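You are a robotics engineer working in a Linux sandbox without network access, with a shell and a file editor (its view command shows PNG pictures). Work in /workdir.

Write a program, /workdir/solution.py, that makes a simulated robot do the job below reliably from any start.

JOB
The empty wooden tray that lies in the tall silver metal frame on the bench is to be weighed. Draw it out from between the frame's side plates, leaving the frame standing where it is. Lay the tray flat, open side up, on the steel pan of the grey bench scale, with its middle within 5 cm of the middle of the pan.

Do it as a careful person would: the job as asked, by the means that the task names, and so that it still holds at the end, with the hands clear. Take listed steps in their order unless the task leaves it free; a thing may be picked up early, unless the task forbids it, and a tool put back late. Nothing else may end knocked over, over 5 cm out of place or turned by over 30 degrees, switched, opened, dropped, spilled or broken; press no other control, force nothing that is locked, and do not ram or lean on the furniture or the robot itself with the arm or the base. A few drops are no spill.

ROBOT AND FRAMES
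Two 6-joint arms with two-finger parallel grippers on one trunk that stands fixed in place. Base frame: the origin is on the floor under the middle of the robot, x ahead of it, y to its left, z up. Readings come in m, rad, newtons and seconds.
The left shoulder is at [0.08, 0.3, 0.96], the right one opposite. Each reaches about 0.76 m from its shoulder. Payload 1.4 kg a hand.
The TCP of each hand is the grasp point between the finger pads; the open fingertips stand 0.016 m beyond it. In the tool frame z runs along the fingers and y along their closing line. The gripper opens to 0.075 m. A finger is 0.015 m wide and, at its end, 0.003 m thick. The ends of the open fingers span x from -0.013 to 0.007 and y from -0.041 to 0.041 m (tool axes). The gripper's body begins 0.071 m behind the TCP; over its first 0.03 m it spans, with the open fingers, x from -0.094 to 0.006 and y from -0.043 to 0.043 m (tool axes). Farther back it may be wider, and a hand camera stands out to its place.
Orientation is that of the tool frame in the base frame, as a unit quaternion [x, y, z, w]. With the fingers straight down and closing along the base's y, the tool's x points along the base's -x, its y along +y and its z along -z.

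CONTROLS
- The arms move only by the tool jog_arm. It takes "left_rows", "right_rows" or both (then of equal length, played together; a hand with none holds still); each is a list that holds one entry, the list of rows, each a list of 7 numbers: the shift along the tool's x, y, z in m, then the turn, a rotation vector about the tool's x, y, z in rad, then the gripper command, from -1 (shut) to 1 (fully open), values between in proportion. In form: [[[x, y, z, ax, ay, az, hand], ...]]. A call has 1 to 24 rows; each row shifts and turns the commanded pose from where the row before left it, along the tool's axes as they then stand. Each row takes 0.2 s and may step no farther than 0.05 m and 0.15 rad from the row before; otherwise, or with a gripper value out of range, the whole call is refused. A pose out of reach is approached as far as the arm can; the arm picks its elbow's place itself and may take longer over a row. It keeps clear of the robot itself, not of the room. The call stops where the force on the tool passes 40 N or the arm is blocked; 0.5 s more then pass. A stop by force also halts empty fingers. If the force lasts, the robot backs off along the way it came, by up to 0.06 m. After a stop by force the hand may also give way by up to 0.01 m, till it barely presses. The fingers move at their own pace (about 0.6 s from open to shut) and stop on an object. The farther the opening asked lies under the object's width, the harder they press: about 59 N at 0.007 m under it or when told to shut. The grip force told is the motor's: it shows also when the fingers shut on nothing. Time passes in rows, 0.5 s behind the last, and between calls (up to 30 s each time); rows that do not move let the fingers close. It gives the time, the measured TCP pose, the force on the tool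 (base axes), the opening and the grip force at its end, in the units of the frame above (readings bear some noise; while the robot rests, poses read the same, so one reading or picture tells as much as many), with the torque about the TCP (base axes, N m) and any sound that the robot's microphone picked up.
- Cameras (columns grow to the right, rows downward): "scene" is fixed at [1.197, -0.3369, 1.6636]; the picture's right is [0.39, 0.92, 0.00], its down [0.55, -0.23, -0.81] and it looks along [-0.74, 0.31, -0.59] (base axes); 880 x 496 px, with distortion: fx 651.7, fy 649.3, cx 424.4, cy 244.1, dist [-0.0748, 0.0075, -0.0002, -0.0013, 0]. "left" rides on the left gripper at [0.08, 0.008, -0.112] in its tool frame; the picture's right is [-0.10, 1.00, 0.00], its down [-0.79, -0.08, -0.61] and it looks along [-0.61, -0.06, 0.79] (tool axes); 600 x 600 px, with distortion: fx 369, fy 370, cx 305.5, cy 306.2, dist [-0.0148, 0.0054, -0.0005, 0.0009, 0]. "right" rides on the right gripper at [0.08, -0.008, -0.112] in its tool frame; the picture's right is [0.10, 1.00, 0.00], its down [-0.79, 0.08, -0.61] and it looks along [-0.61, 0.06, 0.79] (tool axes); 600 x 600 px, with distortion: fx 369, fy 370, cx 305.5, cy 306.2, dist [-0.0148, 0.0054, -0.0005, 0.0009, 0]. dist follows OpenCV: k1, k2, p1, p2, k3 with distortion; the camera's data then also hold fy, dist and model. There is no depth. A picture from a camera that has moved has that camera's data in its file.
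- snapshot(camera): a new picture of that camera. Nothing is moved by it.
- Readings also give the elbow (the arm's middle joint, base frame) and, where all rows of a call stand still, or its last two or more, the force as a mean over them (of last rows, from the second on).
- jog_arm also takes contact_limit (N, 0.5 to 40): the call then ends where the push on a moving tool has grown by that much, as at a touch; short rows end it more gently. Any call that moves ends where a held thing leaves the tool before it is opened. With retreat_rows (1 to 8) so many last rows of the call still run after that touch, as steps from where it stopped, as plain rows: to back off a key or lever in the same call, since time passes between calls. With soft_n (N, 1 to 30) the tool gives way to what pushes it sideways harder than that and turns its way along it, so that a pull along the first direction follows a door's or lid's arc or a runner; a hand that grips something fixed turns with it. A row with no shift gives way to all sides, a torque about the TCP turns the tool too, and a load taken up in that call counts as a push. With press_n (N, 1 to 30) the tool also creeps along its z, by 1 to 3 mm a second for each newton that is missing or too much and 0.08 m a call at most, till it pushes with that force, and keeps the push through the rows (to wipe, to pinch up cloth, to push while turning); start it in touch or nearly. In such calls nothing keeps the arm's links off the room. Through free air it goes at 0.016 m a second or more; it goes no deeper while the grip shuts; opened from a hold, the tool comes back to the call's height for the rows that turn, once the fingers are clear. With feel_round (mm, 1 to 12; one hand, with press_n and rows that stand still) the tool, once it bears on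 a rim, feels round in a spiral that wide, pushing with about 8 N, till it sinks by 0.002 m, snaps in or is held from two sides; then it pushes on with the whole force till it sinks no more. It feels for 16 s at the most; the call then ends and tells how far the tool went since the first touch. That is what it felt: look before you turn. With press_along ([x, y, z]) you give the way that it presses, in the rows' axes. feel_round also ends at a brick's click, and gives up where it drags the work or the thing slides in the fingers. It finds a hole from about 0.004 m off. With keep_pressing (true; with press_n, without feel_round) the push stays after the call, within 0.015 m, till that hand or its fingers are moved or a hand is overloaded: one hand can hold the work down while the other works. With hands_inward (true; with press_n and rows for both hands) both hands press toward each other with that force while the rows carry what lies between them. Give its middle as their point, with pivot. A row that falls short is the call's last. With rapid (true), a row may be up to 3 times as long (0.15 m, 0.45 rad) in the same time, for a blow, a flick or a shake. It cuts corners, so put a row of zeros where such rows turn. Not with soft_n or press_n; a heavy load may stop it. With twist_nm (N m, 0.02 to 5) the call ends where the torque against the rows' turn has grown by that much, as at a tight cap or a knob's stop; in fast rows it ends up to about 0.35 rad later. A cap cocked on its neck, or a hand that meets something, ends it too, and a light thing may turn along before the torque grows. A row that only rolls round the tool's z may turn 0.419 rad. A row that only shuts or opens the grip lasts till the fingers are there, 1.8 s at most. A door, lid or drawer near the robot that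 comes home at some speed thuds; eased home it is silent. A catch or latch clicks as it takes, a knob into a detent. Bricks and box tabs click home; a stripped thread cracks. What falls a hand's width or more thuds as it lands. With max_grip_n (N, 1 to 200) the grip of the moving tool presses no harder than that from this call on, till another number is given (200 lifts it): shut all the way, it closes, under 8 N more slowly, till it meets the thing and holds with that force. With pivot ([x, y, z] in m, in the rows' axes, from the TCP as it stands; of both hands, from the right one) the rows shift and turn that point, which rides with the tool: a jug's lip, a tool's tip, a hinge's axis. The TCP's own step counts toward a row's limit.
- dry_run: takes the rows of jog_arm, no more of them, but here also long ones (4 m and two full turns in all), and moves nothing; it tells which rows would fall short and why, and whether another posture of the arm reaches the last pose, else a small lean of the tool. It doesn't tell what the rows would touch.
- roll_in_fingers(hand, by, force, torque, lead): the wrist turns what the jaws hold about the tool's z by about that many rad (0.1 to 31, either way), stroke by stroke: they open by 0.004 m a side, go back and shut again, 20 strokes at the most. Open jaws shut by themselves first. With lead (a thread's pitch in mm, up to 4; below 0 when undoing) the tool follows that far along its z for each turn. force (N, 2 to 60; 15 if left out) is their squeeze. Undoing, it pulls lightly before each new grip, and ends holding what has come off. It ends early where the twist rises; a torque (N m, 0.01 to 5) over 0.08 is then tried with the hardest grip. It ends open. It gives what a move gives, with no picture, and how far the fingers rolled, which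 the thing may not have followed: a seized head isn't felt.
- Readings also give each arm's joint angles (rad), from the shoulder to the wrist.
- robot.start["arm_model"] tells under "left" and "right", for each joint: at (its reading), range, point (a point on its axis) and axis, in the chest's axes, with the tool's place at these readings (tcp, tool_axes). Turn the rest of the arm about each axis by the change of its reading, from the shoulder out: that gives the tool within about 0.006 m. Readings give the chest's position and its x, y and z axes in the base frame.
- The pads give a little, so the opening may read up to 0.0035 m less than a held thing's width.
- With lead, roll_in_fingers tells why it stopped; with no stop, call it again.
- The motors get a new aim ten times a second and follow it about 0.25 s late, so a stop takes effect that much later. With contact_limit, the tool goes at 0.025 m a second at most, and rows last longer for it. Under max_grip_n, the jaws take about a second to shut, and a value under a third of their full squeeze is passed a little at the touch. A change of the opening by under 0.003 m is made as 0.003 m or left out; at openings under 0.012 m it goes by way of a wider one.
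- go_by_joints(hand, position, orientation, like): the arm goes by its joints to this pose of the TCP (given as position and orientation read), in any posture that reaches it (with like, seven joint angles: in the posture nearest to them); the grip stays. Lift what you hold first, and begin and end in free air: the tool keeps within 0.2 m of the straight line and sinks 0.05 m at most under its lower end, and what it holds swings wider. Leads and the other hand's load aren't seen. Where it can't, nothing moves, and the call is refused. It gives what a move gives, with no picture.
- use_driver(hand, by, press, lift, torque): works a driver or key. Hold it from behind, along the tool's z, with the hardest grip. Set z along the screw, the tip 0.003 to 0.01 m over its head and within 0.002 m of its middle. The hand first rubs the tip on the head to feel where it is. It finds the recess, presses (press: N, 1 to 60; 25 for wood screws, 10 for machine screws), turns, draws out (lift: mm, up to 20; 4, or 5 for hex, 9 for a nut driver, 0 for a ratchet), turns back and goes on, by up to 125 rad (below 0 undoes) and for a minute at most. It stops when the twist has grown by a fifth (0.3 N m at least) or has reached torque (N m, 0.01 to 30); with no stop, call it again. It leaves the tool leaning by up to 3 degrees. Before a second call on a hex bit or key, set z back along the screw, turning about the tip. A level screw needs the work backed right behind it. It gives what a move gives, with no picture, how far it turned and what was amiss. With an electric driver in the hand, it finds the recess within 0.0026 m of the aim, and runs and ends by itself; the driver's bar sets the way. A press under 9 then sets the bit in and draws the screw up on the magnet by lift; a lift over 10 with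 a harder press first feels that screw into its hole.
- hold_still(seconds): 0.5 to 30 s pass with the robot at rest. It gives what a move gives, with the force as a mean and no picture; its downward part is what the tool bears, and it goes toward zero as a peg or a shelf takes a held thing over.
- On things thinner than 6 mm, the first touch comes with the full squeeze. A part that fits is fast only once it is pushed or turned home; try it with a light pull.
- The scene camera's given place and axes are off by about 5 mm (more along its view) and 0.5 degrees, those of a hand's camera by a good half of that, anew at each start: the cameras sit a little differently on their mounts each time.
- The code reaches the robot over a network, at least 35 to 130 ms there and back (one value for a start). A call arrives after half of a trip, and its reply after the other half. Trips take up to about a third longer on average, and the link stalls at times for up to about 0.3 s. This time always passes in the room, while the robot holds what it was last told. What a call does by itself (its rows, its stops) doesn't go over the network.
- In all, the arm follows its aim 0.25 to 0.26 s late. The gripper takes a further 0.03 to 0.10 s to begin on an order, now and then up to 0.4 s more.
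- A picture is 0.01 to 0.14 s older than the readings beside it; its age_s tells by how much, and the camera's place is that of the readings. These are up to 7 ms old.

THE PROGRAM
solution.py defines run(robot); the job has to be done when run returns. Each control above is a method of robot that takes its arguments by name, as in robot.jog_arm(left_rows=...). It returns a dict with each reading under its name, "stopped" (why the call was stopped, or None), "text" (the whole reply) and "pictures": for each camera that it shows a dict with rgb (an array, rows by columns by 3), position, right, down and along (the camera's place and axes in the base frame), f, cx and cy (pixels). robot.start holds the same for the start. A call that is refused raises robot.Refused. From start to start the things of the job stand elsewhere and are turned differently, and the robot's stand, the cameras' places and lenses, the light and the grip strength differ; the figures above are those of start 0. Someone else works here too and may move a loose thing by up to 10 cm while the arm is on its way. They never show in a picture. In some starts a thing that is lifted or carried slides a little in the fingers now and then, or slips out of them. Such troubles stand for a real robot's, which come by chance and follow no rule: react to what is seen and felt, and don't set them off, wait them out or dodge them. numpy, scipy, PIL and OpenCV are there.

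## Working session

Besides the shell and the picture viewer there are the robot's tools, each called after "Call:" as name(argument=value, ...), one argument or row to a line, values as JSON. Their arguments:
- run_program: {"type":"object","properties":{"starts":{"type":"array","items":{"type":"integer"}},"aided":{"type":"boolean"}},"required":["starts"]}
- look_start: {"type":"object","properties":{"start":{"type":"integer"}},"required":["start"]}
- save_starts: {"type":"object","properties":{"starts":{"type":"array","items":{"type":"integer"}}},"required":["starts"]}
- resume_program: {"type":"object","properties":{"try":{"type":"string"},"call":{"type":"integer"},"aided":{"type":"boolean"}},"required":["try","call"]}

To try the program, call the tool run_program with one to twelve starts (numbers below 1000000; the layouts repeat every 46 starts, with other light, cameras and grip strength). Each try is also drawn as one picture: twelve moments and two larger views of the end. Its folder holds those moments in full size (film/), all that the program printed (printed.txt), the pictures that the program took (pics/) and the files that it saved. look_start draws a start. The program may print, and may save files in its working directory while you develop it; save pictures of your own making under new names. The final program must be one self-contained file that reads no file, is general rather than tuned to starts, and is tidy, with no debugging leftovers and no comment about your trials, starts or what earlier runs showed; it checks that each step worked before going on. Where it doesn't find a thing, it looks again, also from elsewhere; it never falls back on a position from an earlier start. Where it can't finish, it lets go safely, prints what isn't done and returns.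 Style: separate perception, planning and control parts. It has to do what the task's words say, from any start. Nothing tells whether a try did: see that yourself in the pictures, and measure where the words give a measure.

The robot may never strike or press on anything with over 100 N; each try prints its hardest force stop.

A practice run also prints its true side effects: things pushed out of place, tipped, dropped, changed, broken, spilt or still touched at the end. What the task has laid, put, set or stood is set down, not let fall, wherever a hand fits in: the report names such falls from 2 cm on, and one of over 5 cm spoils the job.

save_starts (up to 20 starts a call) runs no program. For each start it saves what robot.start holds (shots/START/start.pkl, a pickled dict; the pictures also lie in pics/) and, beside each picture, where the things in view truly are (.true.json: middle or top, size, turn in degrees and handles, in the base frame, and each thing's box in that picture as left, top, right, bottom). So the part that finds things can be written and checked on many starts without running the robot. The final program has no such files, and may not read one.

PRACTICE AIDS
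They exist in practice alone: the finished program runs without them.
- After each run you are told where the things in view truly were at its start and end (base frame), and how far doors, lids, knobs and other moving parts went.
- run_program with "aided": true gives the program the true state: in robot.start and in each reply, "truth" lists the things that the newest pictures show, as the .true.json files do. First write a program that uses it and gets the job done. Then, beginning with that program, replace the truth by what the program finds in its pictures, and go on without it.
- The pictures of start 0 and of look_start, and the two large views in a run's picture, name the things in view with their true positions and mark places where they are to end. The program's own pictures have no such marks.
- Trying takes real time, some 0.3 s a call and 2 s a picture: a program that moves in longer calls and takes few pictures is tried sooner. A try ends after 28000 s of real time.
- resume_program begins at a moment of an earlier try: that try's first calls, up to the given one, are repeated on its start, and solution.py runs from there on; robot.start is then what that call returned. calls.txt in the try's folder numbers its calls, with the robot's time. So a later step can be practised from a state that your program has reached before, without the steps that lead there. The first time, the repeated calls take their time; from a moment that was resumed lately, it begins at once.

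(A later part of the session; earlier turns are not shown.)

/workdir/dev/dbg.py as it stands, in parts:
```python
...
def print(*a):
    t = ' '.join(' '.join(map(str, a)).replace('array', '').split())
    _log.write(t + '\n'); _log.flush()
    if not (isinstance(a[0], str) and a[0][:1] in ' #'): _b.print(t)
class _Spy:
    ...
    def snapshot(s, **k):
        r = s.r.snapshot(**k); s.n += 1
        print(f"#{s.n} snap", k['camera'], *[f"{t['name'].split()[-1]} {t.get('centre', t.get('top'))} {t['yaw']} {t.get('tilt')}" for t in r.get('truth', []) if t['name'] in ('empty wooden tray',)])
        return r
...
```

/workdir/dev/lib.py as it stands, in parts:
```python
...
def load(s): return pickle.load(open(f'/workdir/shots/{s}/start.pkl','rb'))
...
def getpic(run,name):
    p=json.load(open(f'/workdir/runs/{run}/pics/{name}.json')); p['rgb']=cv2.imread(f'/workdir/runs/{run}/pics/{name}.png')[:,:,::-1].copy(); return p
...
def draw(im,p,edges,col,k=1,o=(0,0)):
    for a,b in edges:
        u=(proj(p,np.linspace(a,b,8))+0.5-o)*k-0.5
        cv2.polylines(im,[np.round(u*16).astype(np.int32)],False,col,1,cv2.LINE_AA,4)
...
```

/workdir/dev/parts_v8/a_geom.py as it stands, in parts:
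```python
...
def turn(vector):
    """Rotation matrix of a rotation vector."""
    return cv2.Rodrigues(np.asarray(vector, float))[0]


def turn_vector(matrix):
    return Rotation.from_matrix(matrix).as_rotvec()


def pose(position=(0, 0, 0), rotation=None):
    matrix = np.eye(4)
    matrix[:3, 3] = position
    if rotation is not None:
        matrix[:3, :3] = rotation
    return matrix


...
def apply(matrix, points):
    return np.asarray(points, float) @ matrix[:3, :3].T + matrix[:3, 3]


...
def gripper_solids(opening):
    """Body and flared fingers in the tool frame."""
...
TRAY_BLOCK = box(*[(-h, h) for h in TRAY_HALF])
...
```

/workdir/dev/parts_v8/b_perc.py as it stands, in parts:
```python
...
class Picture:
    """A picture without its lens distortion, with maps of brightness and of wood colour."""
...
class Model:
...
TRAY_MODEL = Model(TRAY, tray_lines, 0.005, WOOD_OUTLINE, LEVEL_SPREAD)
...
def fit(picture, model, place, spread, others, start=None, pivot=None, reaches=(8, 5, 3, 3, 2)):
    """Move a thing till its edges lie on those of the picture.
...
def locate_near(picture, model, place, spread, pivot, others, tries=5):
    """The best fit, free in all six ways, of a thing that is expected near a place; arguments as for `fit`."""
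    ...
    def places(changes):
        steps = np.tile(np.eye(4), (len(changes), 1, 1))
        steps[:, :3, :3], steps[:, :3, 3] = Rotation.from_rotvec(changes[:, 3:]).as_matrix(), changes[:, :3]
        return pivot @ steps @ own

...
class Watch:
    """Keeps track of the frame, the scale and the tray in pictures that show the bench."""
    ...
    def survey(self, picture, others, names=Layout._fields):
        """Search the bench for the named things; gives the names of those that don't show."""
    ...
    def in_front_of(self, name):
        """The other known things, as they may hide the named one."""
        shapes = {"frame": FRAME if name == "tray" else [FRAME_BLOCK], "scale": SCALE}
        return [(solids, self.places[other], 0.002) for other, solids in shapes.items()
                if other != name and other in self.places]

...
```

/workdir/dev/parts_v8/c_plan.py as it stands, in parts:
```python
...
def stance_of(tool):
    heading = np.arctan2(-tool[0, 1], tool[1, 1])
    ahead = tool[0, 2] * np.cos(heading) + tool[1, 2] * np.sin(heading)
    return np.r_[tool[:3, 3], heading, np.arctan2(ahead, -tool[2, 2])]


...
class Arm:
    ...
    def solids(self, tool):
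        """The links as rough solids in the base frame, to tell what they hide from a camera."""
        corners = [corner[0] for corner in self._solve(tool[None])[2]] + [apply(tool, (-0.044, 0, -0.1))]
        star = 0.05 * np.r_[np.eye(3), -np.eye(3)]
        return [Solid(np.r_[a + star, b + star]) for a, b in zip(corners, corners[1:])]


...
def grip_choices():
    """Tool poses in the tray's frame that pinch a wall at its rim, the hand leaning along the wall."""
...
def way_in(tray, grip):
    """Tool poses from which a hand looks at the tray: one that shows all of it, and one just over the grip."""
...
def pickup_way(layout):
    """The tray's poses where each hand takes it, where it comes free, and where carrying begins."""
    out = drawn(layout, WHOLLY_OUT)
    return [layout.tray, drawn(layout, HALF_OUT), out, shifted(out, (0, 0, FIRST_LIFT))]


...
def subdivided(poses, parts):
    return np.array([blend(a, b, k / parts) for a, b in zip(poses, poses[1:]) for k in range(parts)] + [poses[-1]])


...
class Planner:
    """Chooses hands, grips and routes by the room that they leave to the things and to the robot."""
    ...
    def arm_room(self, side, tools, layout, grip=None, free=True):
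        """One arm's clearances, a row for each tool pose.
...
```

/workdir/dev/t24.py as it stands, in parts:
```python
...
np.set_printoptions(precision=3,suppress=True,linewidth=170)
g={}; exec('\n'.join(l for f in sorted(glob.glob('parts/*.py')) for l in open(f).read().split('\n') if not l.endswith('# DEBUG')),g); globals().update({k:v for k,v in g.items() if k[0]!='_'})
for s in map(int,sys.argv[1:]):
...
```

```bash
cd /workdir/runs/060_start950; cut -c1-250 dbg.txt | grep -v "moved by\|tray fit" | sed -n 1,110p; ls /workdir/runs/060_start955/pics | tr '\n' ' '
```

```text
route 0.001
#1 t=14.6 l2 [0.305 0.3 1.02 0.026 0.176] C[-1 1 0 0 0 1] F [ 3 -1 3] o 0.0336 0
#2 t=15.8 l3 [0.306 0.373 1.017 0.115 0.434] C[ 0 0 -1 0 -1 0] F [3 0 2] o 0.0336 0
#3 t=17.2 l4 [0.304 0.434 1.039 0.472 0.436] C[0 2 0 0 0 1] F [-2 -4 -5] o 0.0336 0
#4 t=18.6 l4 [0.246 0.522 1.069 0.876 0.44 ] C[-1 1 2 0 0 1] F [-4 -4 -5] o 0.0336 0
route 0.002
#5 t=21.0 r3 [ 0.238 -0.462 1.011 -0.093 0.316] C[ 0 0 -1 0 -1 0] F [ 2 -1 3] o 0.0333 0
#6 t=22.2 r3 [ 0.236 -0.483 1.044 -0.374 0.42 ] C[ 0 -1 3 0 -1 0] F [ 0 0 -5] o 0.0333 0
#7 t=23.6 r3 [ 0.232 -0.499 1.053 -0.704 0.499] C[-1 -1 0 0 0 0] F [ 4 -1 4] o 0.0333 0
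#8 t=24.6 r2 [ 0.244 -0.523 1.069 -0.87 0.446] C[0 0 1 0 0 0] F [-4 3 -6] o 0.0333 0
#9 snap scene tray [0.467, -0.23, 0.897] -90.0 0
tray from pan [-0.063 -0.326 -0.088]
option 3.47 1.29 0.007 [('right', ([-0.1 , 0.07, 0.01, -0. , 0.91]))] [-0.008 -0. 0.013] 0.37
plan [('right', ([-0.1 , 0.07 , 0.01 , -0. , 0.908]))]
route 0.039
#10 t=50.9 r4 [ 0.255 -0.43 1.05 -0.653 0.557] C[ 1 -1 0 0 0 0] F [-1 0 -3] o 0.0333 0
#11 t=52.3 r4 [ 0.266 -0.339 1.029 -0.429 0.673] C[ 1 -1 -1 0 0 0] F [ 1 -1 4] o 0.0333 0
#12 t=53.7 r4 [ 0.278 -0.248 1.01 -0.206 0.797] C[ 1 -1 -4 0 0 0] F [ 0 -2 1] o 0.0333 0
#13 t=55.1 r4 [ 0.288 -0.155 0.987 0.008 0.904] C[ 2 -1 -3 0 0 0] F [1 0 2] o 0.0333 0
#14 snap scene tray [0.467, -0.23, 0.897] -90.0 0
#15 snap right tray [0.467, -0.23, 0.897] -90.0 0
sight 0.86 180 [ 0.472 -0.24 0.9 ] [-3.5 0.5 -0.7] [ 10.5 -15.7 2.7]
#16 t=65.2 r5 [ 0.36 -0.166 0.941 -0.014 0.896] C[ 3 1 -1 0 0 0] F [-2 1 1] o 0.0333 0
#17 t=66.0 r1 [ 0.361 -0.164 0.942 -0.005 0.902] C[3 2 0 0 0 0] F [-2 -1 1] o 0.0333 0
#18 snap right tray [0.467, -0.23, 0.897] -90.0 0
sight 0.87 160 [ 0.461 -0.224 0.895] [0.3 0.3 0.4] [ 0.2 0.2 -2.5]
#19 t=68.2 r4 [ 0.376 -0.16 0.909 0.008 0.905] C[ 0 -2 -4 0 1 0] F [-1 1 2] o 0.0333 0
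#20 t=69.0 r1 [ 0.373 -0.164 0.903 0.006 0.889] C[ 0 -1 -2 0 0 0] F [2 2 1] o 0.0333 0
#21 snap right tray [0.467, -0.23, 0.897] -90.0 0
sight 0.96 175 [ 0.46 -0.226 0.897] [ 0.4 0.1 -0.2] [-0.7 -1.1 -0.5]
#22 t=71.3 r4 [ 0.373 -0.164 0.902 0.007 0.886] C[ 0 -2 -1 0 0 0] F [-1 0 1] o 0.0036 58
#23 t=72.7 r4 [ 0.347 -0.162 0.903 0.014 0.889] C[-4 -4 -1 0 0 0] F [5 4 0] o 0.0036 58
#24 snap scene tray [0.443, -0.231, 0.898] -90.0 0
#25 t=77.2 r6 [ 0.296 -0.164 0.905 0.007 0.887] C[-4 -4 -2 -1 0 0] F [3 0 0] o 0.0036 58
#26 snap scene tray [0.391, -0.233, 0.898] -90.0 0
#27 t=81.5 r5 [ 0.252 -0.166 0.906 0.004 0.894] C[-4 -2 -4 -1 1 0] F [3 0 0] o 0.0036 58
#28 snap scene tray [0.345, -0.235, 0.898] -90.0 0
#29 t=85.9 r5 [ 0.209 -0.164 0.906 -0.004 0.912] C[-6 -3 -5 -1 2 0] F [ 2 -2 0] o 0.0036 58
#30 snap scene tray [0.3, -0.233, 0.897] -91.0 0
#31 t=90.3 r5 [ 0.163 -0.167 0.907 0.01 0.896] C[-8 -2 -4 -1 3 0] F [ 4 -2 -1] o 0.0036 58
#32 snap scene tray [0.252, -0.236, 0.894] -91.0 0
#33 t=94.2 r1 [ 0.161 -0.166 0.906 0.008 0.895] C[-8 -2 -5 -1 4 0] F [ 2 -1 -1] o 0.0036 58
#34 t=95.6 r4 [ 0.152 -0.166 0.928 0.009 0.811] C[ 3 -2 5 0 -1 0] F [ 0 -1 -4] o 0.0036 58
#35 t=96.7 r2 [ 0.157 -0.166 0.935 0.012 0.852] C[ 7 -1 7 -1 -2 0] F [ 1 -1 -4] o 0.0036 58
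landing [0.509 0.103 0.998] 0.37 0.006
#36 t=102.3 r12 [ 0.089 -0.141 1.038 0.977 0.8 ] C[ 4 5 10 2 -1 -1] F [-3 -1 -7] o 0.0036 58
load [ 0.192 -0.09 1.032] [-4.1 1.4 55.8] aim [ 0.194 -0.086 1.037]
#37 snap scene tray [0.189, -0.1, 1.023] -35.0 5
sight 0.83 170 [ 0.179 -0.098 1.023] [-1.4 2.7 0.5] [-12.4 -8.6 -9. ]
slid [0. 0. 0.008] [ 1.4 2.7 -0. ]
#38 t=104.3 r2 [ 0.087 -0.141 1.053 0.976 0.847] C[ 5 3 10 2 -2 -1] F [-1 -1 -1] o 0.0036 58
landing [0.509 0.103 0.998] 0.89 0.035
#39 t=108.2 r4 [ 0.142 -0.109 1.06 0.901 0.836] C[ 5 8 15 3 -2 0] F [-3 -1 -5] o 0.0036 58
load [ 0.235 -0.073 1.045] [-0.7 3.9 52.3] aim [ 0.234 -0.066 1.039]
#40 snap scene tray [0.248, -0.073, 1.049] -38.0 2
sight 0.86 191 [ 0.237 -0.072 1.05 ] [ 0.1 -0.6 -0.2] [2.1 0.9 5.1]
#41 t=112.8 r7 [ 0.231 -0.016 1.074 0.915 0.837] C[10 10 19 3 -3 0] F [-4 -4 -8] o 0.0036 58
load [0.323 0.022 1.058] [ 0.3 4.4 53.2] aim [0.328 0.026 1.048]
#42 snap scene tray [0.337, 0.022, 1.062] -38.0 3
sight 0.86 180 [0.327 0.024 1.061] [ 0.1 -0.8 -0.7] [4.4 1.7 3. ]
#43 t=117.0 r6 [0.33 0.036 1.081 0.901 0.849] C[10 9 18 3 -3 0] F [-6 -5 -8] o 0.0036 58
load [0.423 0.072 1.065] [ 0.5 3.7 52.4] aim [0.423 0.072 1.05 ]
#44 snap scene tray [0.439, 0.071, 1.071] -39.0 2
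sight 0.8 168 [0.427 0.072 1.071] [ 0.3 -1.1 -0.9] [4.7 0.3 6.1]
#45 t=121.7 r8 [0.395 0.067 1.064 0.884 0.854] C[12 7 20 3 -4 0] F [-7 -7 -7] o 0.0036 58
load [0.488 0.102 1.049] [ 0.3 3.3 51.4] aim [0.49 0.099 1.038]
#46 snap scene tray [0.504, 0.097, 1.042] -40.0 9
sight 0.8 161 [0.492 0.099 1.042] [-5.5 3.7 -0.7] [ 3.9 -2.7 -6.5]
slid [0. 0. 0.021] [ 0.9 9.3 -0.1]
#47 t=125.2 r2 [0.413 0.069 1.06 0.888 0.86 ] C[12 8 20 3 -3 0] F [-5 -5 -6] o 0.0036 58
#48 snap scene tray [0.521, 0.1, 1.039] -39.0 9
#49 t=126.5 r2 [0.415 0.072 1.06 0.886 0.874] C[10 5 13 2 -3 0] F [2 2 2] o 0.0036 58
#50 t=127.5 r2 [0.416 0.072 1.051 0.888 0.866] C[10 6 15 2 -3 0] F [0 2 0] o 0.0036 58
#51 t=128.5 r2 [0.416 0.072 1.043 0.888 0.866] C[10 6 16 2 -3 0] F [2 2 1] o 0.0036 58
#52 t=129.7 r3 [0.418 0.073 1.036 0.887 0.871] C[ 9 5 16 2 -3 0] F [-3 -1 -2] o 0.0036 58
#53 t=130.9 r3 [0.42 0.075 1.032 0.888 0.886] C[ 7 3 13 2 -2 0] F [1 3 0] o 0.0036 58
#54 t=132.1 r3 [0.422 0.077 1.028 0.886 0.901] C[ 5 2 10 1 -2 0] F [0 0 0] o 0.0036 58
#55 t=133.3 r3 [0.423 0.079 1.025 0.889 0.914] C[ 4 0 6 0 -1 0] F [3 3 3] o 0.0036 58
#56 t=134.3 r2 [0.425 0.08 1.021 0.886 0.927] C[ 2 -2 3 0 -1 0] F [2 4 2] o 0.0036 58
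#57 t=135.5 r3 [0.427 0.082 1.018 0.889 0.942] C[ 1 -3 0 -1 0 0] F [-2 -2 -1] o 0.0036 58
#58 t=136.5 r2 [0.428 0.083 1.015 0.887 0.953] C[ 0 -4 -5 -1 1 0] F [2 3 1] o 0.0036 58
#59 t=137.5 r2 [0.429 0.084 1.012 0.887 0.963] C[-1 -5 -8 -2 1 0] F [0 2 2] o 0.0036 58
#60 t=138.5 r2 [0.43 0.085 1.007 0.884 0.974] C[ -2 -6 -11 -2 1 0] F [2 2 2] o 0.0036 58
#61 t=139.7 r3 [0.43 0.086 1.004 0.886 0.984] C[ -3 -8 -15 -2 2 0] F [2 2 2] o 0.0036 58
#62 t=140.9 r3 [0.431 0.086 1.004 0.886 0.994] C[ -4 -8 -22 -3 2 0] F [3 3 5] o 0.0036 58
#63 t=141.9 r2 [0.431 0.086 1.003 0.884 1.009] C[ -4 -9 -28 -3 3 0] F [1 3 7] o 0.0036 58
borne [ 0. 0.3 9.4 17. 24.3 28.3 32.3 35.1 39. 42.8 45.2 48.8 53.2 56.1 56.6 56.9]
#64 t=144.1 r8 [0.439 0.094 1.013 0.888 0.966] C[ 7 3 9 1 -2 0] F [0 1 1] o 0.0036 58
#65 snap scene tray [0.549, 0.126, 1.003] -39.0 2
#66 t=145.8 r4 [0.44 0.095 1.015 0.886 0.974] C[ 6 2 7 1 -2 0] F [-3 -2 -2] o 0.0336 0
#67 t=147.4 r5 [0.441 0.094 1.055 0.887 0.983] C[ 2 -1 12 1 -1 0] F [ 0 0 -2] o 0.0336 0
#68 t=148.2 r1 [0.438 0.092 1.062 0.888 0.977] C[ 1 -2 10 0 -1 0] F [-1 -1 -2] o 0.0336 0
route 0.032
#69 t=151.3 r6 [ 0.35 -0.039 1.104 0.285 0.999] C[-3 -3 0 -1 0 0] F [3 2 2] o 0.0336 0
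#70 t=152.7 r3 [ 0.319 -0.119 1.092 0.008 1.028] C[-1 -2 -1 0 0 0] F [ 2 -2 0] o 0.0336 0
#71 t=154.4 r6 [ 0.306 -0.279 1.084 -0.483 0.996] C[-1 -1 -2 0 1 0] F [1 3 2] o 0.0336 0
#72 t=156.8 r9 [ 0.245 -0.521 1.068 -0.868 0.429] C[ 1 -2 1 0 0 0] F [-3 4 -6] o 0.0336 0
#73 snap scene tray [0.549, 0.125, 0.998] -39.0 0
tray from pan [0.02 0.026 0.013]
option 2.03 0.16 0.033 [('left', ([-0.12, 0. , 0.01, -1.57, 0.66]))] [-0.008 0. 0.013] 0.01
option 2.04 0.16 0.033 [('left', ([-0.12, 0.03, 0.01, -1.57, 0.66]))] [-0.008 0. 0.013] 0.01
option 2.08 0.16 0.033 [('left', ([-0.12, 0.05, 0.01, -1.57, 0.66]))] [-0.008 0. 0.013] 0.01
plan [('left', ([-0.122, 0. , 0.011, -1.571, 0.663]))]
route 0.056
#74 t=188.4 l4 [0.279 0.418 1.074 0.501 0.487] C[ 1 -2 2 0 0 0] F [3 3 4] o 0.0336 0
#75 t=189.8 l4 [0.312 0.305 1.08 0.102 0.545] C[ 5 2 1 0 -1 0] F [-2 2 -6] o 0.0336 0
#76 t=191.2 l4 [ 0.351 0.204 1.086 -0.274 0.608] C[ 3 -1 0 0 0 -1] F [1 1 0] o 0.0336 0
#77 t=192.6 l4 [ 0.385 0.095 1.091 -0.673 0.667] C[ 1 -3 -1 0 0 -1] F [-5 5 -6] o 0.0336 0
#78 snap scene tray [0.549, 0.125, 0.998] -39.0 0
#79 snap left tray [0.549, 0.125, 0.998] -39.0 0
000_left.json 000_left.png 000_right.json 000_right.png 000_scene.json 000_scene.png 014_scene.json 014_scene.png 020_scene.json 020_scene.png 021_right.json 021_right.png 025_right.json 025_right.png 029_right.json 029_right.png 032_scene.json 032_scene.png 034_scene.json 034_scene.png 036_scene.json 036_scene.png 044_left.json 044_left.png 047_left.json 047_left.png 050_left.json 050_left.png 053_scene.json 053_scene.png 055_scene.json 055_scene.png 057_scene.json 057_scene.png 063_scene.json 063_scene.png 068_right.json 068_right.png 069_right.json 069_right.png 073_right.json 073_right.png 075_right.json 075_right.png 082_scene.json 082_scene.png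 084_scene.json 084_scene.png 087_scene.json 087_scene.png 096_scene.json 096_scene.png 098_scene.json 098_scene.png 109_scene.json 109_scene.png 122_scene.json 122_scene.png 128_scene.json 128_scene.png 129_left.json 129_left.png 132_left.json 132_left.png 136_left.json 136_left.png 139_left.json 139_left.png 142_left.json 142_left.png 151_scene.json 151_scene.png 160_scene.json 160_scene.png 166_scene.json 166_scene.png 167_left.json 167_left.png 170_left.json 170_left.png 173_left.json 173_left.png 185_scene.json 185_scene.png 191_scene.json 191_scene.png 192_left.json 192_left.png 195_left.json 195_left.png 198_left.json 198_left.png 207_scene.json 207_scene.png 209_scene.json 209_scene.png 216_scene.json 216_scene.png 224_scene.json 224_scene.png 225_scene.json 225_scene.png 
```

```bash
cd /workdir/dev; cat > t25.py <<'E'
import sys,glob,time
import lib as L, numpy as np
np.set_printoptions(precision=3,suppress=True,linewidth=170)
g={}; exec('\n'.join(l for f in sorted(glob.glob('parts/*.py')) for l in open(f).read().split('\n')),g); globals().update({k:v for k,v in g.items() if k[0]!='_'})
P=Planner(L.load(30))
W=Watch()
print(W.survey(Picture(L.getpic('059_start950','000_scene')),[]))
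print({k:v[:3,3] for k,v in W.places.items()})
W.places['tray']=pose((0.245,-0.232,0.925))
own=[(P.arms[s].solids(P.arms[s].rest),np.eye(4),0.0) for s in P.arms]+[(gripper_solids(0.033),P.arms[s].rest,0.008) for s in P.arms]
pic=Picture(L.getpic('059_start950','046_scene'))
print(W.survey(pic,own))
lay=W.layout; print(lay.tray[:3,3],np.degrees(turn_vector(lay.tray[:3,:3])))
t=time.time()
f=locate_near(pic,TRAY_MODEL,lay.tray,(0.015,0.015,0.01,0.1,0.1,0.05),lay.tray,lambda _:own+W.in_front_of('tray'))
print(f.share,f.evidence,f.place[:3,3],np.degrees(turn_vector(f.place[:3,:3])),time.time()-t)
f=fit(pic,TRAY_MODEL,lay.tray,(0.015,0.015,0.01,0.1,0.1,0.05),lambda _:own+W.in_front_of('tray'))
print(f.share,f.evidence,f.place[:3,3],np.degrees(turn_vector(f.place[:3,:3])))
for tray in (lay.tray,pose((0.24,-0.233,0.886),turn((0,-0.13,0)))):
  lay=lay._replace(tray=tray); way=subdivided(pickup_way(lay),3)
  print('tray',tray[:3,3])
  for side in P.arms:
    for grip in grip_choices():
        wi=P.arm_room(side,way_in(way[0],grip),lay,free=False); r=P.arm_room(side,way@grip,lay,grip,free=False)
        if min(wi[1].min(),r.min())>-0.02: print(side,stance_of(grip),'far',wi[0].argmin(),wi[0].min().round(3),'near',wi[1].argmin(),wi[1].min().round(3),'way',r.min(0).argmin(),r.min().round(3))
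E
python t25.py
```

```text
   tray fit [ 0.462 -0.225  0.897] 0.48 77 0.84
   tray fit [ 0.477 -0.005  0.998] 0.06 7 0.0
[]
{'frame': array([ 0.458, -0.225,  0.88 ]), 'scale': array([0.516, 0.103, 0.984]), 'tray': array([ 0.462, -0.225,  0.897])}
   tray fit [ 0.313 -0.23   0.898] 0.35 55 0.43
   tray fit [ 0.629 -0.017  0.998] 0.11 18 0.0
   tray fit [ 0.229 -0.231  0.893] 0.71 106 0.73
[]
[ 0.229 -0.231  0.893] [0.    0.    1.483]
0.7118604655672864 108.00297235324979 [ 0.23  -0.23   0.891] [2.264 1.505 1.966] 0.8047983646392822
0.7075461597153635 108.20438875281252 [ 0.23  -0.23   0.891] [2.246 1.506 1.97 ]
tray [ 0.229 -0.231  0.893]
left [-0.104  0.07   0.012 -0.     0.436] far 0 -0.082 near 7 -0.013 way 7 -0.013
left [-0.052  0.07   0.012 -0.     0.436] far 0 -0.078 near 0 0.009 way 7 -0.013
left [ 0.     0.07   0.012 -0.     0.436] far 0 -0.073 near 0 0.011 way 7 -0.013
left [-0.104  0.07   0.011 -0.     0.663] far 0 -0.095 near 7 -0.016 way 7 -0.017
left [-0.052  0.07   0.011 -0.     0.663] far 0 -0.088 near 7 -0.007 way 7 -0.013
left [ 0.     0.07   0.011 -0.     0.663] far 0 -0.075 near 7 0.033 way 7 -0.013
left [-0.102  0.07   0.01  -0.     0.855] far 0 -0.111 near 0 -0.018 way 7 -0.013
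left [-0.051  0.07   0.01  -0.     0.855] far 0 -0.092 near 7 -0.017 way 7 -0.014
left [ 0.     0.07   0.01  -0.     0.855] far 0 -0.075 near 7 0.009 way 7 -0.013
left [-0.05   0.07   0.01  -0.     0.908] far 0 -0.092 near 7 -0.018 way 7 -0.016
left [ 0.     0.07   0.01  -0.     0.908] far 0 -0.075 near 7 0.004 way 7 -0.013
left [-0.049  0.07   0.009 -0.     0.96 ] far 0 -0.091 near 7 -0.017 way 7 -0.017
left [ 0.     0.07   0.009 -0.     0.96 ] far 0 -0.075 near 7 -0.001 way 7 -0.013
left [-0.122  0.052  0.012 -1.571  0.436] far 7 0.073 near 7 0.015 way 7 -0.013
left [-0.122  0.052  0.011 -1.571  0.663] far 3 0.076 near 7 0.036 way 7 -0.013
left [-0.122  0.026  0.011 -1.571  0.663] far 3 0.077 near 7 0.01 way 7 -0.013
left [-0.122  0.05   0.01  -1.571  0.855] far 3 0.076 near 7 0.052 way 7 -0.013
left [-0.122  0.025  0.01  -1.571  0.855] far 3 0.076 near 7 0.028 way 7 -0.013
left [-0.122  0.     0.01  -1.571  0.855] far 7 0.076 near 7 0.004 way 7 -0.013
left [-0.122  0.048  0.01  -1.571  0.908] far 3 0.076 near 7 0.055 way 7 -0.013
left [-0.122  0.024  0.01  -1.571  0.908] far 3 0.076 near 7 0.032 way 7 -0.013
left [-0.122  0.     0.01  -1.571  0.908] far 7 0.076 near 7 0.009 way 7 -0.013
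left [-0.122  0.045  0.009 -1.571  0.96 ] far 3 0.076 near 7 0.056 way 7 -0.013
left [-0.122  0.023  0.009 -1.571  0.96 ] far 3 0.076 near 7 0.035 way 7 -0.013
left [-0.122  0.     0.009 -1.571  0.96 ] far 7 0.076 near 7 0.013 way 7 -0.013
right [-0.104  0.07   0.012 -0.     0.436] far 0 -0.015 near 2 0.038 way 7 -0.013
right [-0.052  0.07   0.012 -0.     0.436] far 0 -0.002 near 2 0.058 way 7 -0.013
right [ 0.     0.07   0.012 -0.     0.436] far 0 0.013 near 2 0.057 way 7 -0.013
right [-0.104  0.07   0.011 -0.     0.663] far 0 -0.04 near 0 0.033 way 7 -0.013
right [-0.052  0.07   0.011 -0.     0.663] far 0 -0.026 near 2 0.049 way 7 -0.013
right [ 0.     0.07   0.011 -0.     0.663] far 0 0.007 near 2 0.044 way 7 -0.013
right [-0.102  0.07   0.01  -0.     0.855] far 0 -0.077 near 0 0.007 way 7 -0.013
right [-0.051  0.07   0.01  -0.     0.855] far 0 -0.035 near 2 0.045 way 7 -0.013
right [ 0.     0.07   0.01  -0.     0.855] far 0 0.008 near 2 0.039 way 7 -0.013
right [-0.1    0.07   0.01  -0.     0.908] far 0 -0.089 near 0 -0.007 way 7 -0.013
right [-0.05   0.07   0.01  -0.     0.908] far 0 -0.033 near 2 0.042 way 7 -0.013
right [ 0.     0.07   0.01  -0.     0.908] far 0 0.008 near 2 0.039 way 7 -0.013
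right [-0.049  0.07   0.009 -0.     0.96 ] far 0 -0.032 near 2 0.038 way 7 -0.013
right [ 0.     0.07   0.009 -0.     0.96 ] far 0 0.009 near 2 0.04 way 7 -0.013
right [ 0.122 -0.052  0.011  1.571  0.663] far 0 -0.024 near 8 -0.02 way 8 -0.02
right [ 0.122 -0.05   0.01   1.571  0.855] far 0 -0.051 near 8 -0.017 way 8 -0.02
right [ 0.122 -0.025  0.01   1.571  0.855] far 0 -0.043 near 8 -0.02 way 8 -0.02
right [ 0.122 -0.024  0.01   1.571  0.908] far 0 -0.041 near 8 -0.02 way 8 -0.02
right [ 0.122 -0.023  0.009  1.571  0.96 ] far 0 -0.04 near 8 -0.02 way 8 -0.02
tray [ 0.24  -0.233  0.886]
left [-0.104  0.07   0.012 -0.     0.436] far 0 -0.039 near 7 -0.015 way 7 -0.011
left [-0.052  0.07   0.012 -0.     0.436] far 0 -0.028 near 7 0.009 way 7 -0.002
left [ 0.     0.07   0.012 -0.     0.436] far 0 -0.02 near 1 0.04 way 7 -0.002
left [-0.104  0.07   0.011 -0.     0.663] far 0 -0.068 near 7 -0.009 way 7 -0.014
left [-0.052  0.07   0.011 -0.     0.663] far 0 -0.045 near 7 -0.011 way 7 -0.003
left [ 0.     0.07   0.011 -0.     0.663] far 0 -0.021 near 7 0.022 way 7 -0.002
left [-0.102  0.07   0.01  -0.     0.855] far 0 -0.111 near 7 0.006 way 7 -0.005
left [-0.051  0.07   0.01  -0.     0.855] far 0 -0.053 near 7 -0.015 way 7 -0.014
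left [ 0.     0.07   0.01  -0.     0.855] far 0 -0.02 near 7 0.002 way 7 -0.002
left [-0.1    0.07   0.01  -0.     0.908] far 0 -0.119 near 0 0.001 way 4 -0.004
left [-0.05   0.07   0.01  -0.     0.908] far 0 -0.051 near 7 -0.015 way 7 -0.015
left [ 0.     0.07   0.01  -0.     0.908] far 0 -0.019 near 7 -0.002 way 7 -0.002
left [-0.097  0.07   0.009 -0.     0.96 ] far 0 -0.123 near 0 -0.005 way 4 -0.012
left [-0.049  0.07   0.009 -0.     0.96 ] far 0 -0.049 near 7 -0.014 way 7 -0.015
left [ 0.     0.07   0.009 -0.     0.96 ] far 0 -0.019 near 7 -0.005 way 7 -0.002
left [ 0.122  0.026  0.011 -1.571  0.663] far 8 0.0 near 8 -0.015 way 8 -0.02
left [ 0.122 -0.     0.011 -1.571  0.663] far 8 -0.01 near 8 -0.014 way 1 -0.019
left [ 0.122 -0.     0.01  -1.571  0.855] far 8 -0.001 near 8 -0.014 way 8 -0.019
left [ 0.123  0.048  0.01  -1.571  0.908] far 9 -0.004 near 9 -0.017 way 8 -0.016
left [ 0.122  0.024  0.01  -1.571  0.908] far 8 0.004 near 8 -0.016 way 8 -0.02
left [ 0.122 -0.     0.01  -1.571  0.908] far 8 -0.001 near 8 -0.014 way 8 -0.019
left [ 0.123  0.045  0.009 -1.571  0.96 ] far 9 -0.005 near 9 -0.015 way 8 -0.017
left [ 0.122  0.023  0.009 -1.571  0.96 ] far 8 0.003 near 8 -0.016 way 8 -0.02
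left [ 0.122 -0.     0.009 -1.571  0.96 ] far 8 -0.001 near 8 -0.014 way 8 -0.019
left [-0.122  0.052  0.012 -1.571  0.436] far 3 0.066 near 7 0.016 way 7 -0.002
left [-0.122  0.026  0.012 -1.571  0.436] far 7 0.061 near 7 -0.01 way 7 -0.02
left [-0.122  0.052  0.011 -1.571  0.663] far 3 0.067 near 7 0.037 way 7 -0.002
left [-0.122  0.026  0.011 -1.571  0.663] far 3 0.067 near 7 0.011 way 7 -0.002
left [-0.122  0.05   0.01  -1.571  0.855] far 3 0.068 near 4 0.045 way 7 -0.002
left [-0.122  0.025  0.01  -1.571  0.855] far 3 0.068 near 7 0.029 way 7 -0.002
left [-0.122  0.     0.01  -1.571  0.855] far 3 0.067 near 7 0.004 way 7 -0.007
left [-0.122  0.048  0.01  -1.571  0.908] far 3 0.068 near 4 0.045 way 7 -0.002
left [-0.122  0.024  0.01  -1.571  0.908] far 3 0.068 near 7 0.033 way 7 -0.002
left [-0.122  0.     0.01  -1.571  0.908] far 3 0.067 near 7 0.009 way 7 -0.002
left [-0.122  0.045  0.009 -1.571  0.96 ] far 3 0.068 near 4 0.039 way 7 -0.002
left [-0.122  0.023  0.009 -1.571  0.96 ] far 3 0.068 near 7 0.037 way 7 -0.002
left [-0.122  0.     0.009 -1.571  0.96 ] far 3 0.067 near 7 0.015 way 7 -0.002
right [-0.104  0.07   0.012 -0.     0.436] far 0 -0.004 near 2 0.033 way 7 -0.002
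right [-0.052  0.07   0.012 -0.     0.436] far 0 0.007 near 2 0.049 way 7 -0.002
right [ 0.     0.07   0.012 -0.     0.436] far 0 0.021 near 2 0.049 way 7 -0.002
right [-0.104  0.07   0.011 -0.     0.663] far 0 -0.061 near 2 0.03 way 7 -0.002
right [-0.052  0.07   0.011 -0.     0.663] far 0 -0.029 near 2 0.042 way 7 -0.002
right [ 0.     0.07   0.011 -0.     0.663] far 0 0.013 near 2 0.042 way 7 -0.002
right [-0.051  0.07   0.01  -0.     0.855] far 0 -0.051 near 2 0.03 way 7 -0.002
right [ 0.     0.07   0.01  -0.     0.855] far 0 0.014 near 2 0.038 way 7 -0.002
right [-0.05   0.07   0.01  -0.     0.908] far 0 -0.049 near 2 0.027 way 7 -0.002
right [ 0.     0.07   0.01  -0.     0.908] far 0 0.014 near 2 0.033 way 7 -0.002
right [-0.049  0.07   0.009 -0.     0.96 ] far 0 -0.046 near 2 0.024 way 4 -0.006
right [ 0.     0.07   0.009 -0.     0.96 ] far 0 0.015 near 2 0.027 way 7 -0.002
right [ 0.122 -0.052  0.011  1.571  0.663] far 0 -0.017 near 8 -0.007 way 8 -0.012
right [ 0.122 -0.05   0.01   1.571  0.855] far 0 -0.057 near 8 -0.008 way 8 -0.013
right [ 0.122 -0.025  0.01   1.571  0.855] far 0 -0.046 near 8 -0.008 way 8 -0.013
right [ 0.122 -0.048  0.01   1.571  0.908] far 0 -0.068 near 0 -0.015 way 8 -0.013
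right [ 0.122 -0.024  0.01   1.571  0.908] far 0 -0.044 near 8 -0.009 way 8 -0.014
right [ 0.122 -0.     0.01   1.571  0.908] far 0 -0.013 near 8 -0.009 way 8 -0.015
right [ 0.122 -0.023  0.009  1.571  0.96 ] far 0 -0.043 near 8 -0.009 way 8 -0.014
right [ 0.122 -0.     0.009  1.571  0.96 ] far 0 -0.013 near 8 -0.01 way 8 -0.014
```

```bash
cd /workdir/runs/060_start955/pics; python - <<'E'
from PIL import Image
W=Image.new('RGB',(1800,600))
for k,f in enumerate(['129_left.png','132_left.png','136_left.png']): W.paste(Image.open(f),(600*k,0))
W.save('/tmp/v955.png')
E
```

```text
(no output)
```

View /tmp/v955.png

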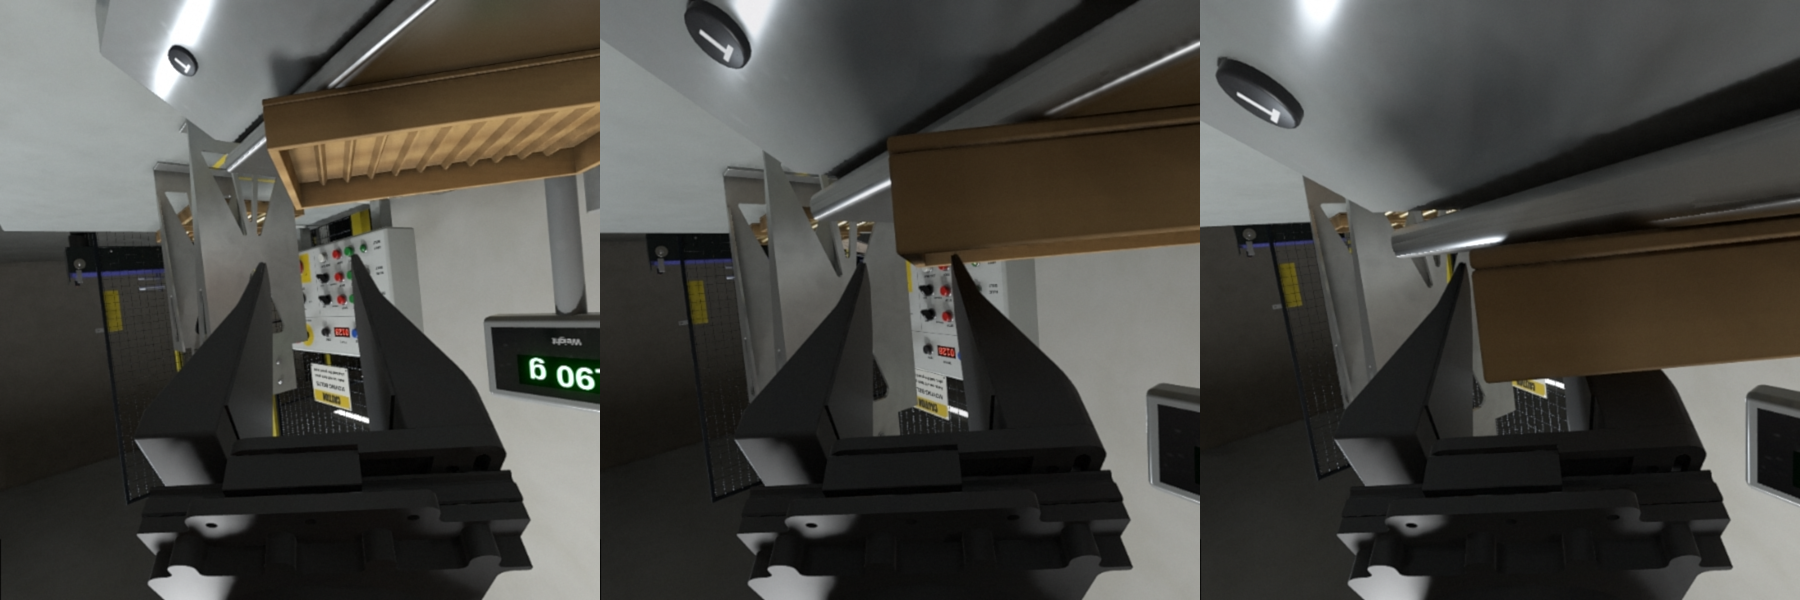

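```bash
cd /workdir/dev; cat > t26.py <<'E'
import sys,glob,time,cv2
import lib as L, numpy as np
np.set_printoptions(precision=3,suppress=True,linewidth=170)
g={}; exec('\n'.join(l for f in sorted(glob.glob('parts/*.py')) for l in open(f).read().split('\n')),g); globals().update({k:v for k,v in g.items() if k[0]!='_'})
P=Planner(L.load(30)); print(P.arms['right'].turret)
W=Watch()
W.survey(Picture(L.getpic('059_start950','000_scene')),[])
own=[(P.arms[s].solids(P.arms[s].rest),np.eye(4),0.0) for s in P.arms]+[(gripper_solids(0.033),P.arms[s].rest,0.008) for s in P.arms]
for name in ('046_scene','047_scene'):
  data=L.getpic('059_start950',name); pic=Picture(data); oth=own+W.in_front_of('tray')
  for tilt in (0.1,0.05,0,-0.05,-0.1,-0.13,-0.16,-0.2):
    p=pose((0.235,-0.229,0.8935+0.06*min(tilt,0)),turn((0,tilt,0)))
    f=fit(pic,TRAY_MODEL,p,(0.015,0.015,0.003,0.01,0.01,0.05),lambda _:oth,reaches=(8,6,4,3,2))
    print(tilt,round(f.share,2),round(f.evidence),f.place[:3,3],np.degrees(turn_vector(f.place[:3,:3])))
im=cv2.resize(data['rgb'][280:496,330:560,::-1],None,fx=4,fy=4,interpolation=cv2.INTER_CUBIC)
for p,col in ((pose((0.235,-0.229,0.886),turn((0,-0.13,0))),(0,255,0)),(pose((0.229,-0.231,0.893),turn((0,0,0.026))),(0,0,255))):
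    L.draw(im,data,[(apply(p,a),apply(p,b)) for a,b,_,_ in TRAY_BLOCK.edges],col,4,(330,280))
cv2.imwrite('/tmp/v.png',im)
E
python t26.py
```

```text
[ 0.06 -0.3   0.96]
   tray fit [ 0.462 -0.225  0.897] 0.48 77 0.84
   tray fit [ 0.477 -0.005  0.998] 0.06 7 0.0
0.1 0.75 115 [ 0.233 -0.231  0.893] [0.164 5.694 2.445]
0.05 0.72 111 [ 0.231 -0.23   0.894] [0.102 2.841 1.938]
0 0.71 107 [ 0.229 -0.231  0.893] [0.036 0.    1.375]
-0.05 0.68 100 [ 0.228 -0.23   0.89 ] [ 0.039 -2.882  0.645]
-0.1 0.61 88 [ 0.227 -0.229  0.886] [ 0.04  -5.733 -0.029]
-0.13 0.61 90 [ 0.228 -0.229  0.885] [ 0.056 -7.431 -0.362]
-0.16 0.61 88 [ 0.228 -0.228  0.883] [ 0.09  -9.129 -0.735]
-0.2 0.62 92 [ 0.229 -0.228  0.88 ] [  0.172 -11.42   -1.247]
0.1 0.73 111 [ 0.233 -0.231  0.893] [0.147 5.699 2.373]
0.05 0.73 110 [ 0.231 -0.23   0.894] [0.094 2.845 1.916]
0 0.7 104 [ 0.229 -0.231  0.893] [0.034 0.002 1.365]
-0.05 0.69 100 [ 0.228 -0.23   0.89 ] [ 0.032 -2.877  0.625]
-0.1 0.61 89 [ 0.227 -0.229  0.886] [ 0.038 -5.731 -0.034]
-0.13 0.6 88 [ 0.228 -0.229  0.884] [ 0.053 -7.428 -0.356]
-0.16 0.61 88 [ 0.228 -0.228  0.883] [ 0.091 -9.13  -0.748]
-0.2 0.61 90 [ 0.229 -0.228  0.88 ] [  0.18  -11.425  -1.359]
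```

View /tmp/v.png

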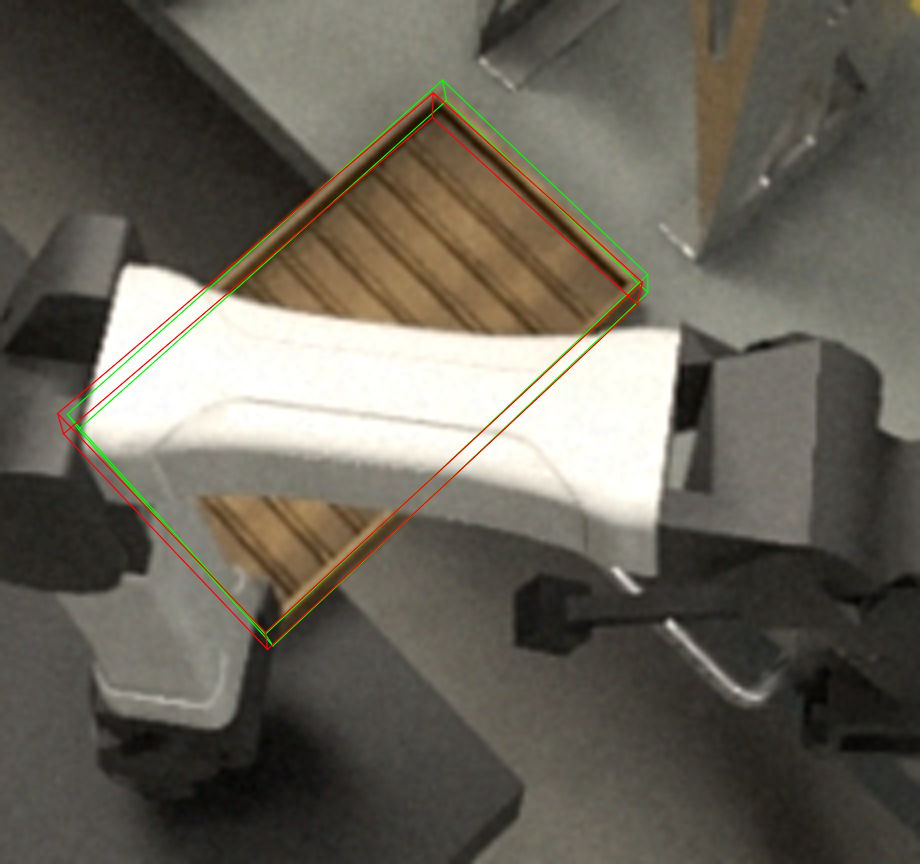

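```bash
cd /workdir/dev; head -30 rp.py; cat > ../solution.py <<'E'
import numpy as np
def run(robot):
    print(list(robot.start.keys()))
    print(robot.start['text'][:900])
    for cam in ('right','scene','left'):
        r = robot.snapshot(camera=cam)
        print(cam, [t for t in r.get('truth', []) if t['name']=='empty wooden tray'])
E
```

```text
from vis import *
import json,vis
def cam_pose(p): return pose(p['position'],Rotation.from_matrix(np.array([p['right'],p['down'],p['along']],float).T).as_matrix())
def mount(s,side):
    st=L.load(s); t=pose(st[side+'_position'],Rotation.from_quat(st[side+'_orientation']).as_matrix()); return inverse(t)@cam_pose(st['pictures'][side])
def replay(run,s,side,names,tray,frame,spreads=None):
    M=mount(s,side); b=Bias(); out=[]
    for k,n in enumerate(names):
        d=L.getpic(run,f'{n:03d}_{side}'); read=cam_pose(d)@inverse(M); tool=b.true_pose(read); pic=Picture(d,tool@inverse(read))
        fixed=[(gripper_solids(0.0335),tool,0.002)]; att=[(FRAME,frame,0.002)]
        seen=sight_tray(pic,tray,FAR_SPREAD if k==0 else NEAR_SPREAD,tool,fixed,att)
        out.append((pic,seen,fixed+[(FRAME,seen@inverse(tray)@frame,.002)],tool))
        b.learn(read,tray@inverse(seen)@tool)
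    return out
if __name__=='__main__':
    tray=flat_pose(.602,-.179,.8975,0); frame=flat_pose(.602,-.179,.88,0)
    A=replay('023_start15',15,'right',map(int,sys.argv[1:]),tray,frame)
    sheet([show(p,[(TRAY_MODEL,s,p.pose,o)],1.3,(0,0,600,400)) for p,s,o,_ in A],2)
```

Call:
resume_program(
  try="059_start950",
  call=33,
  aided=true,
)

```text
start 950: the program ran to its end; ended at 87 s after 3 calls; force stops 0; side effects: empty tray is still touched; empty tray doesn't lie flat; picture: runs/061_start950/film.png
truly, at the start (base frame, m): empty wooden tray middle [0.467, -0.23, 0.897], turned -90.0 degrees; bench scale pan top [0.527, 0.1, 0.985], turned -90.0 degrees; bench scale tare button middle [0.333, 0.04, 0.944], slid to -0.0 (shut 0.0, open 0.002); bench scale middle [0.507, 0.1, 1.06], turned -90.0 degrees; brass cartridge middle [0.529, -0.51, 0.893], turned 3.0 degrees; metal frame middle [0.467, -0.23, 1.045], turned -90.0 degrees; brass cartridge middle [0.551, -0.51, 0.893], turned 3.0 degrees; right bench drawer middle [0.449, -0.4, 0.752], slid to 0.0 (shut 0.0, open 0.36); brass cartridge middle [0.572, -0.51, 0.893], turned 3.0 degrees; left bench drawer middle [0.449, 0.5, 0.752], slid to 0.0 (shut 0.0, open 0.36); brass cartridge middle [0.594, -0.51, 0.893], turned 3.0 degrees; brass cartridge middle [0.615, -0.51, 0.893], turned 3.0 degrees; brass cartridge middle [0.551, -0.71, 0.893], turned 3.0 degrees; brass cartridge middle [0.529, -0.71, 0.893], turned 3.0 degrees; part-filled wooden tray middle [0.637, -0.51, 0.893], turned -90.0 degrees; brass cartridge middle [0.594, -0.71, 0.893], turned 3.0 degrees
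truly, at the end (base frame, m): empty wooden tray middle [0.241, -0.233, 0.886], turned -91.0 degrees; bench scale pan top [0.527, 0.1, 0.985], turned -90.0 degrees; bench scale tare button middle [0.333, 0.04, 0.944], slid to -0.0 (shut 0.0, open 0.002); left bench drawer middle [0.449, 0.5, 0.752], slid to 0.0 (shut 0.0, open 0.36); metal frame middle [0.467, -0.23, 1.045], turned -90.0 degrees; right bench drawer middle [0.449, -0.4, 0.752], slid to 0.0 (shut 0.0, open 0.36)
truly, parts that move: bench scale tare button slides from 0 (shut) to 2 (open) mm: -0 at the start, -0 to -0 on the way, -0 at the end; right bench drawer slides from 0 (shut) to 360 (open) mm: 0 at the start, 0 to 0 on the way, 0 at the end; left bench drawer slides from 0 (shut) to 360 (open) mm: 0 at the start, 0 to 0 on the way, 0 at the end
['stopped', 'text', 'time', 'left_position', 'left_orientation', 'left_force', 'left_mean force', 'left_moment', 'left_opening', 'left_gripper_force', 'left_joint angles', 'left_elbow', 'right_position', 'right_orientation', 'right_force', 'right_mean force', 'right_moment', 'right_opening', 'right_gripper_force', 'right_joint angles', 'right_elbow', "right joints allow a turn about the tool's z of", 'chest position', 'chest axes', 'truth', 'pictures', 'arm_model']
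time: 86.4
left_position: [0.2464, 0.524, 1.0696]
left_orientation: [-0.414, 0.883, 0.093, 0.201]
left_force: [0.1, 0.0, 0.0]
left_mean force: [0.12, -0.04, 0.08]
left_moment: [-0.01, 0.01, 0.0]
left_opening: 0.0336
left_gripper_force: 0.1
left_joint angles: [-0.878, -0.117, 0.0, 1.592, 1.222, 1.569, -0.002]
left_elbow: [0.0533, 0.2921, 1.2219]
right_position: [0.1578, -0.1642, 0.9362]
right_orientation: [-0.021, 0.911, -0.023, 0.412]
right_force: [-0.6, 0.5, 0.1]
right_mean force: [-0.25, -0.01, 0.01]
right_moment: [-0.03, 0.01, -0.01]
right_opening: 0.034
right_gripper_force: 0.0
right_joint angles: [1.557, -0.492, 0.0, 2.461, 1.196, 2.421, 1.522]
right_elbow: [0.059, -0.4051, 1.1931]
right joints allow a turn about the tool's z of: [0.349, -0.698]
chest position: [-0.0002, 0.0, 0.9599]
chest axes: [[1.0, 0.0, 0.0], [0.0, 1.0, 0.0], [0.0, 0.0, 1.0]]
right [{'name': 'empty wooden tray', 'centre': [0.241, -0.233, 0.886], 'size': [0.146, 0.25, 0.027], 'yaw': -91.0, 'tilt': 8, 'foot_top_z': [0.856, 0.916]}]
scene [{'name': 'empty wooden tray', 'centre': [0.241, -0.233, 0.886], 'size': [0.146, 0.25, 0.027], 'yaw': -91.0, 'tilt': 8, 'foot_top_z': [0.856, 0.916]}]
left [{'name': 'empty wooden tray', 'centre': [0.241, -0.233, 0.886], 'size': [0.146, 0.25, 0.027], 'yaw': -91.0, 'tilt': 8, 'foot_top_z': [0.856, 0.916]}]
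```

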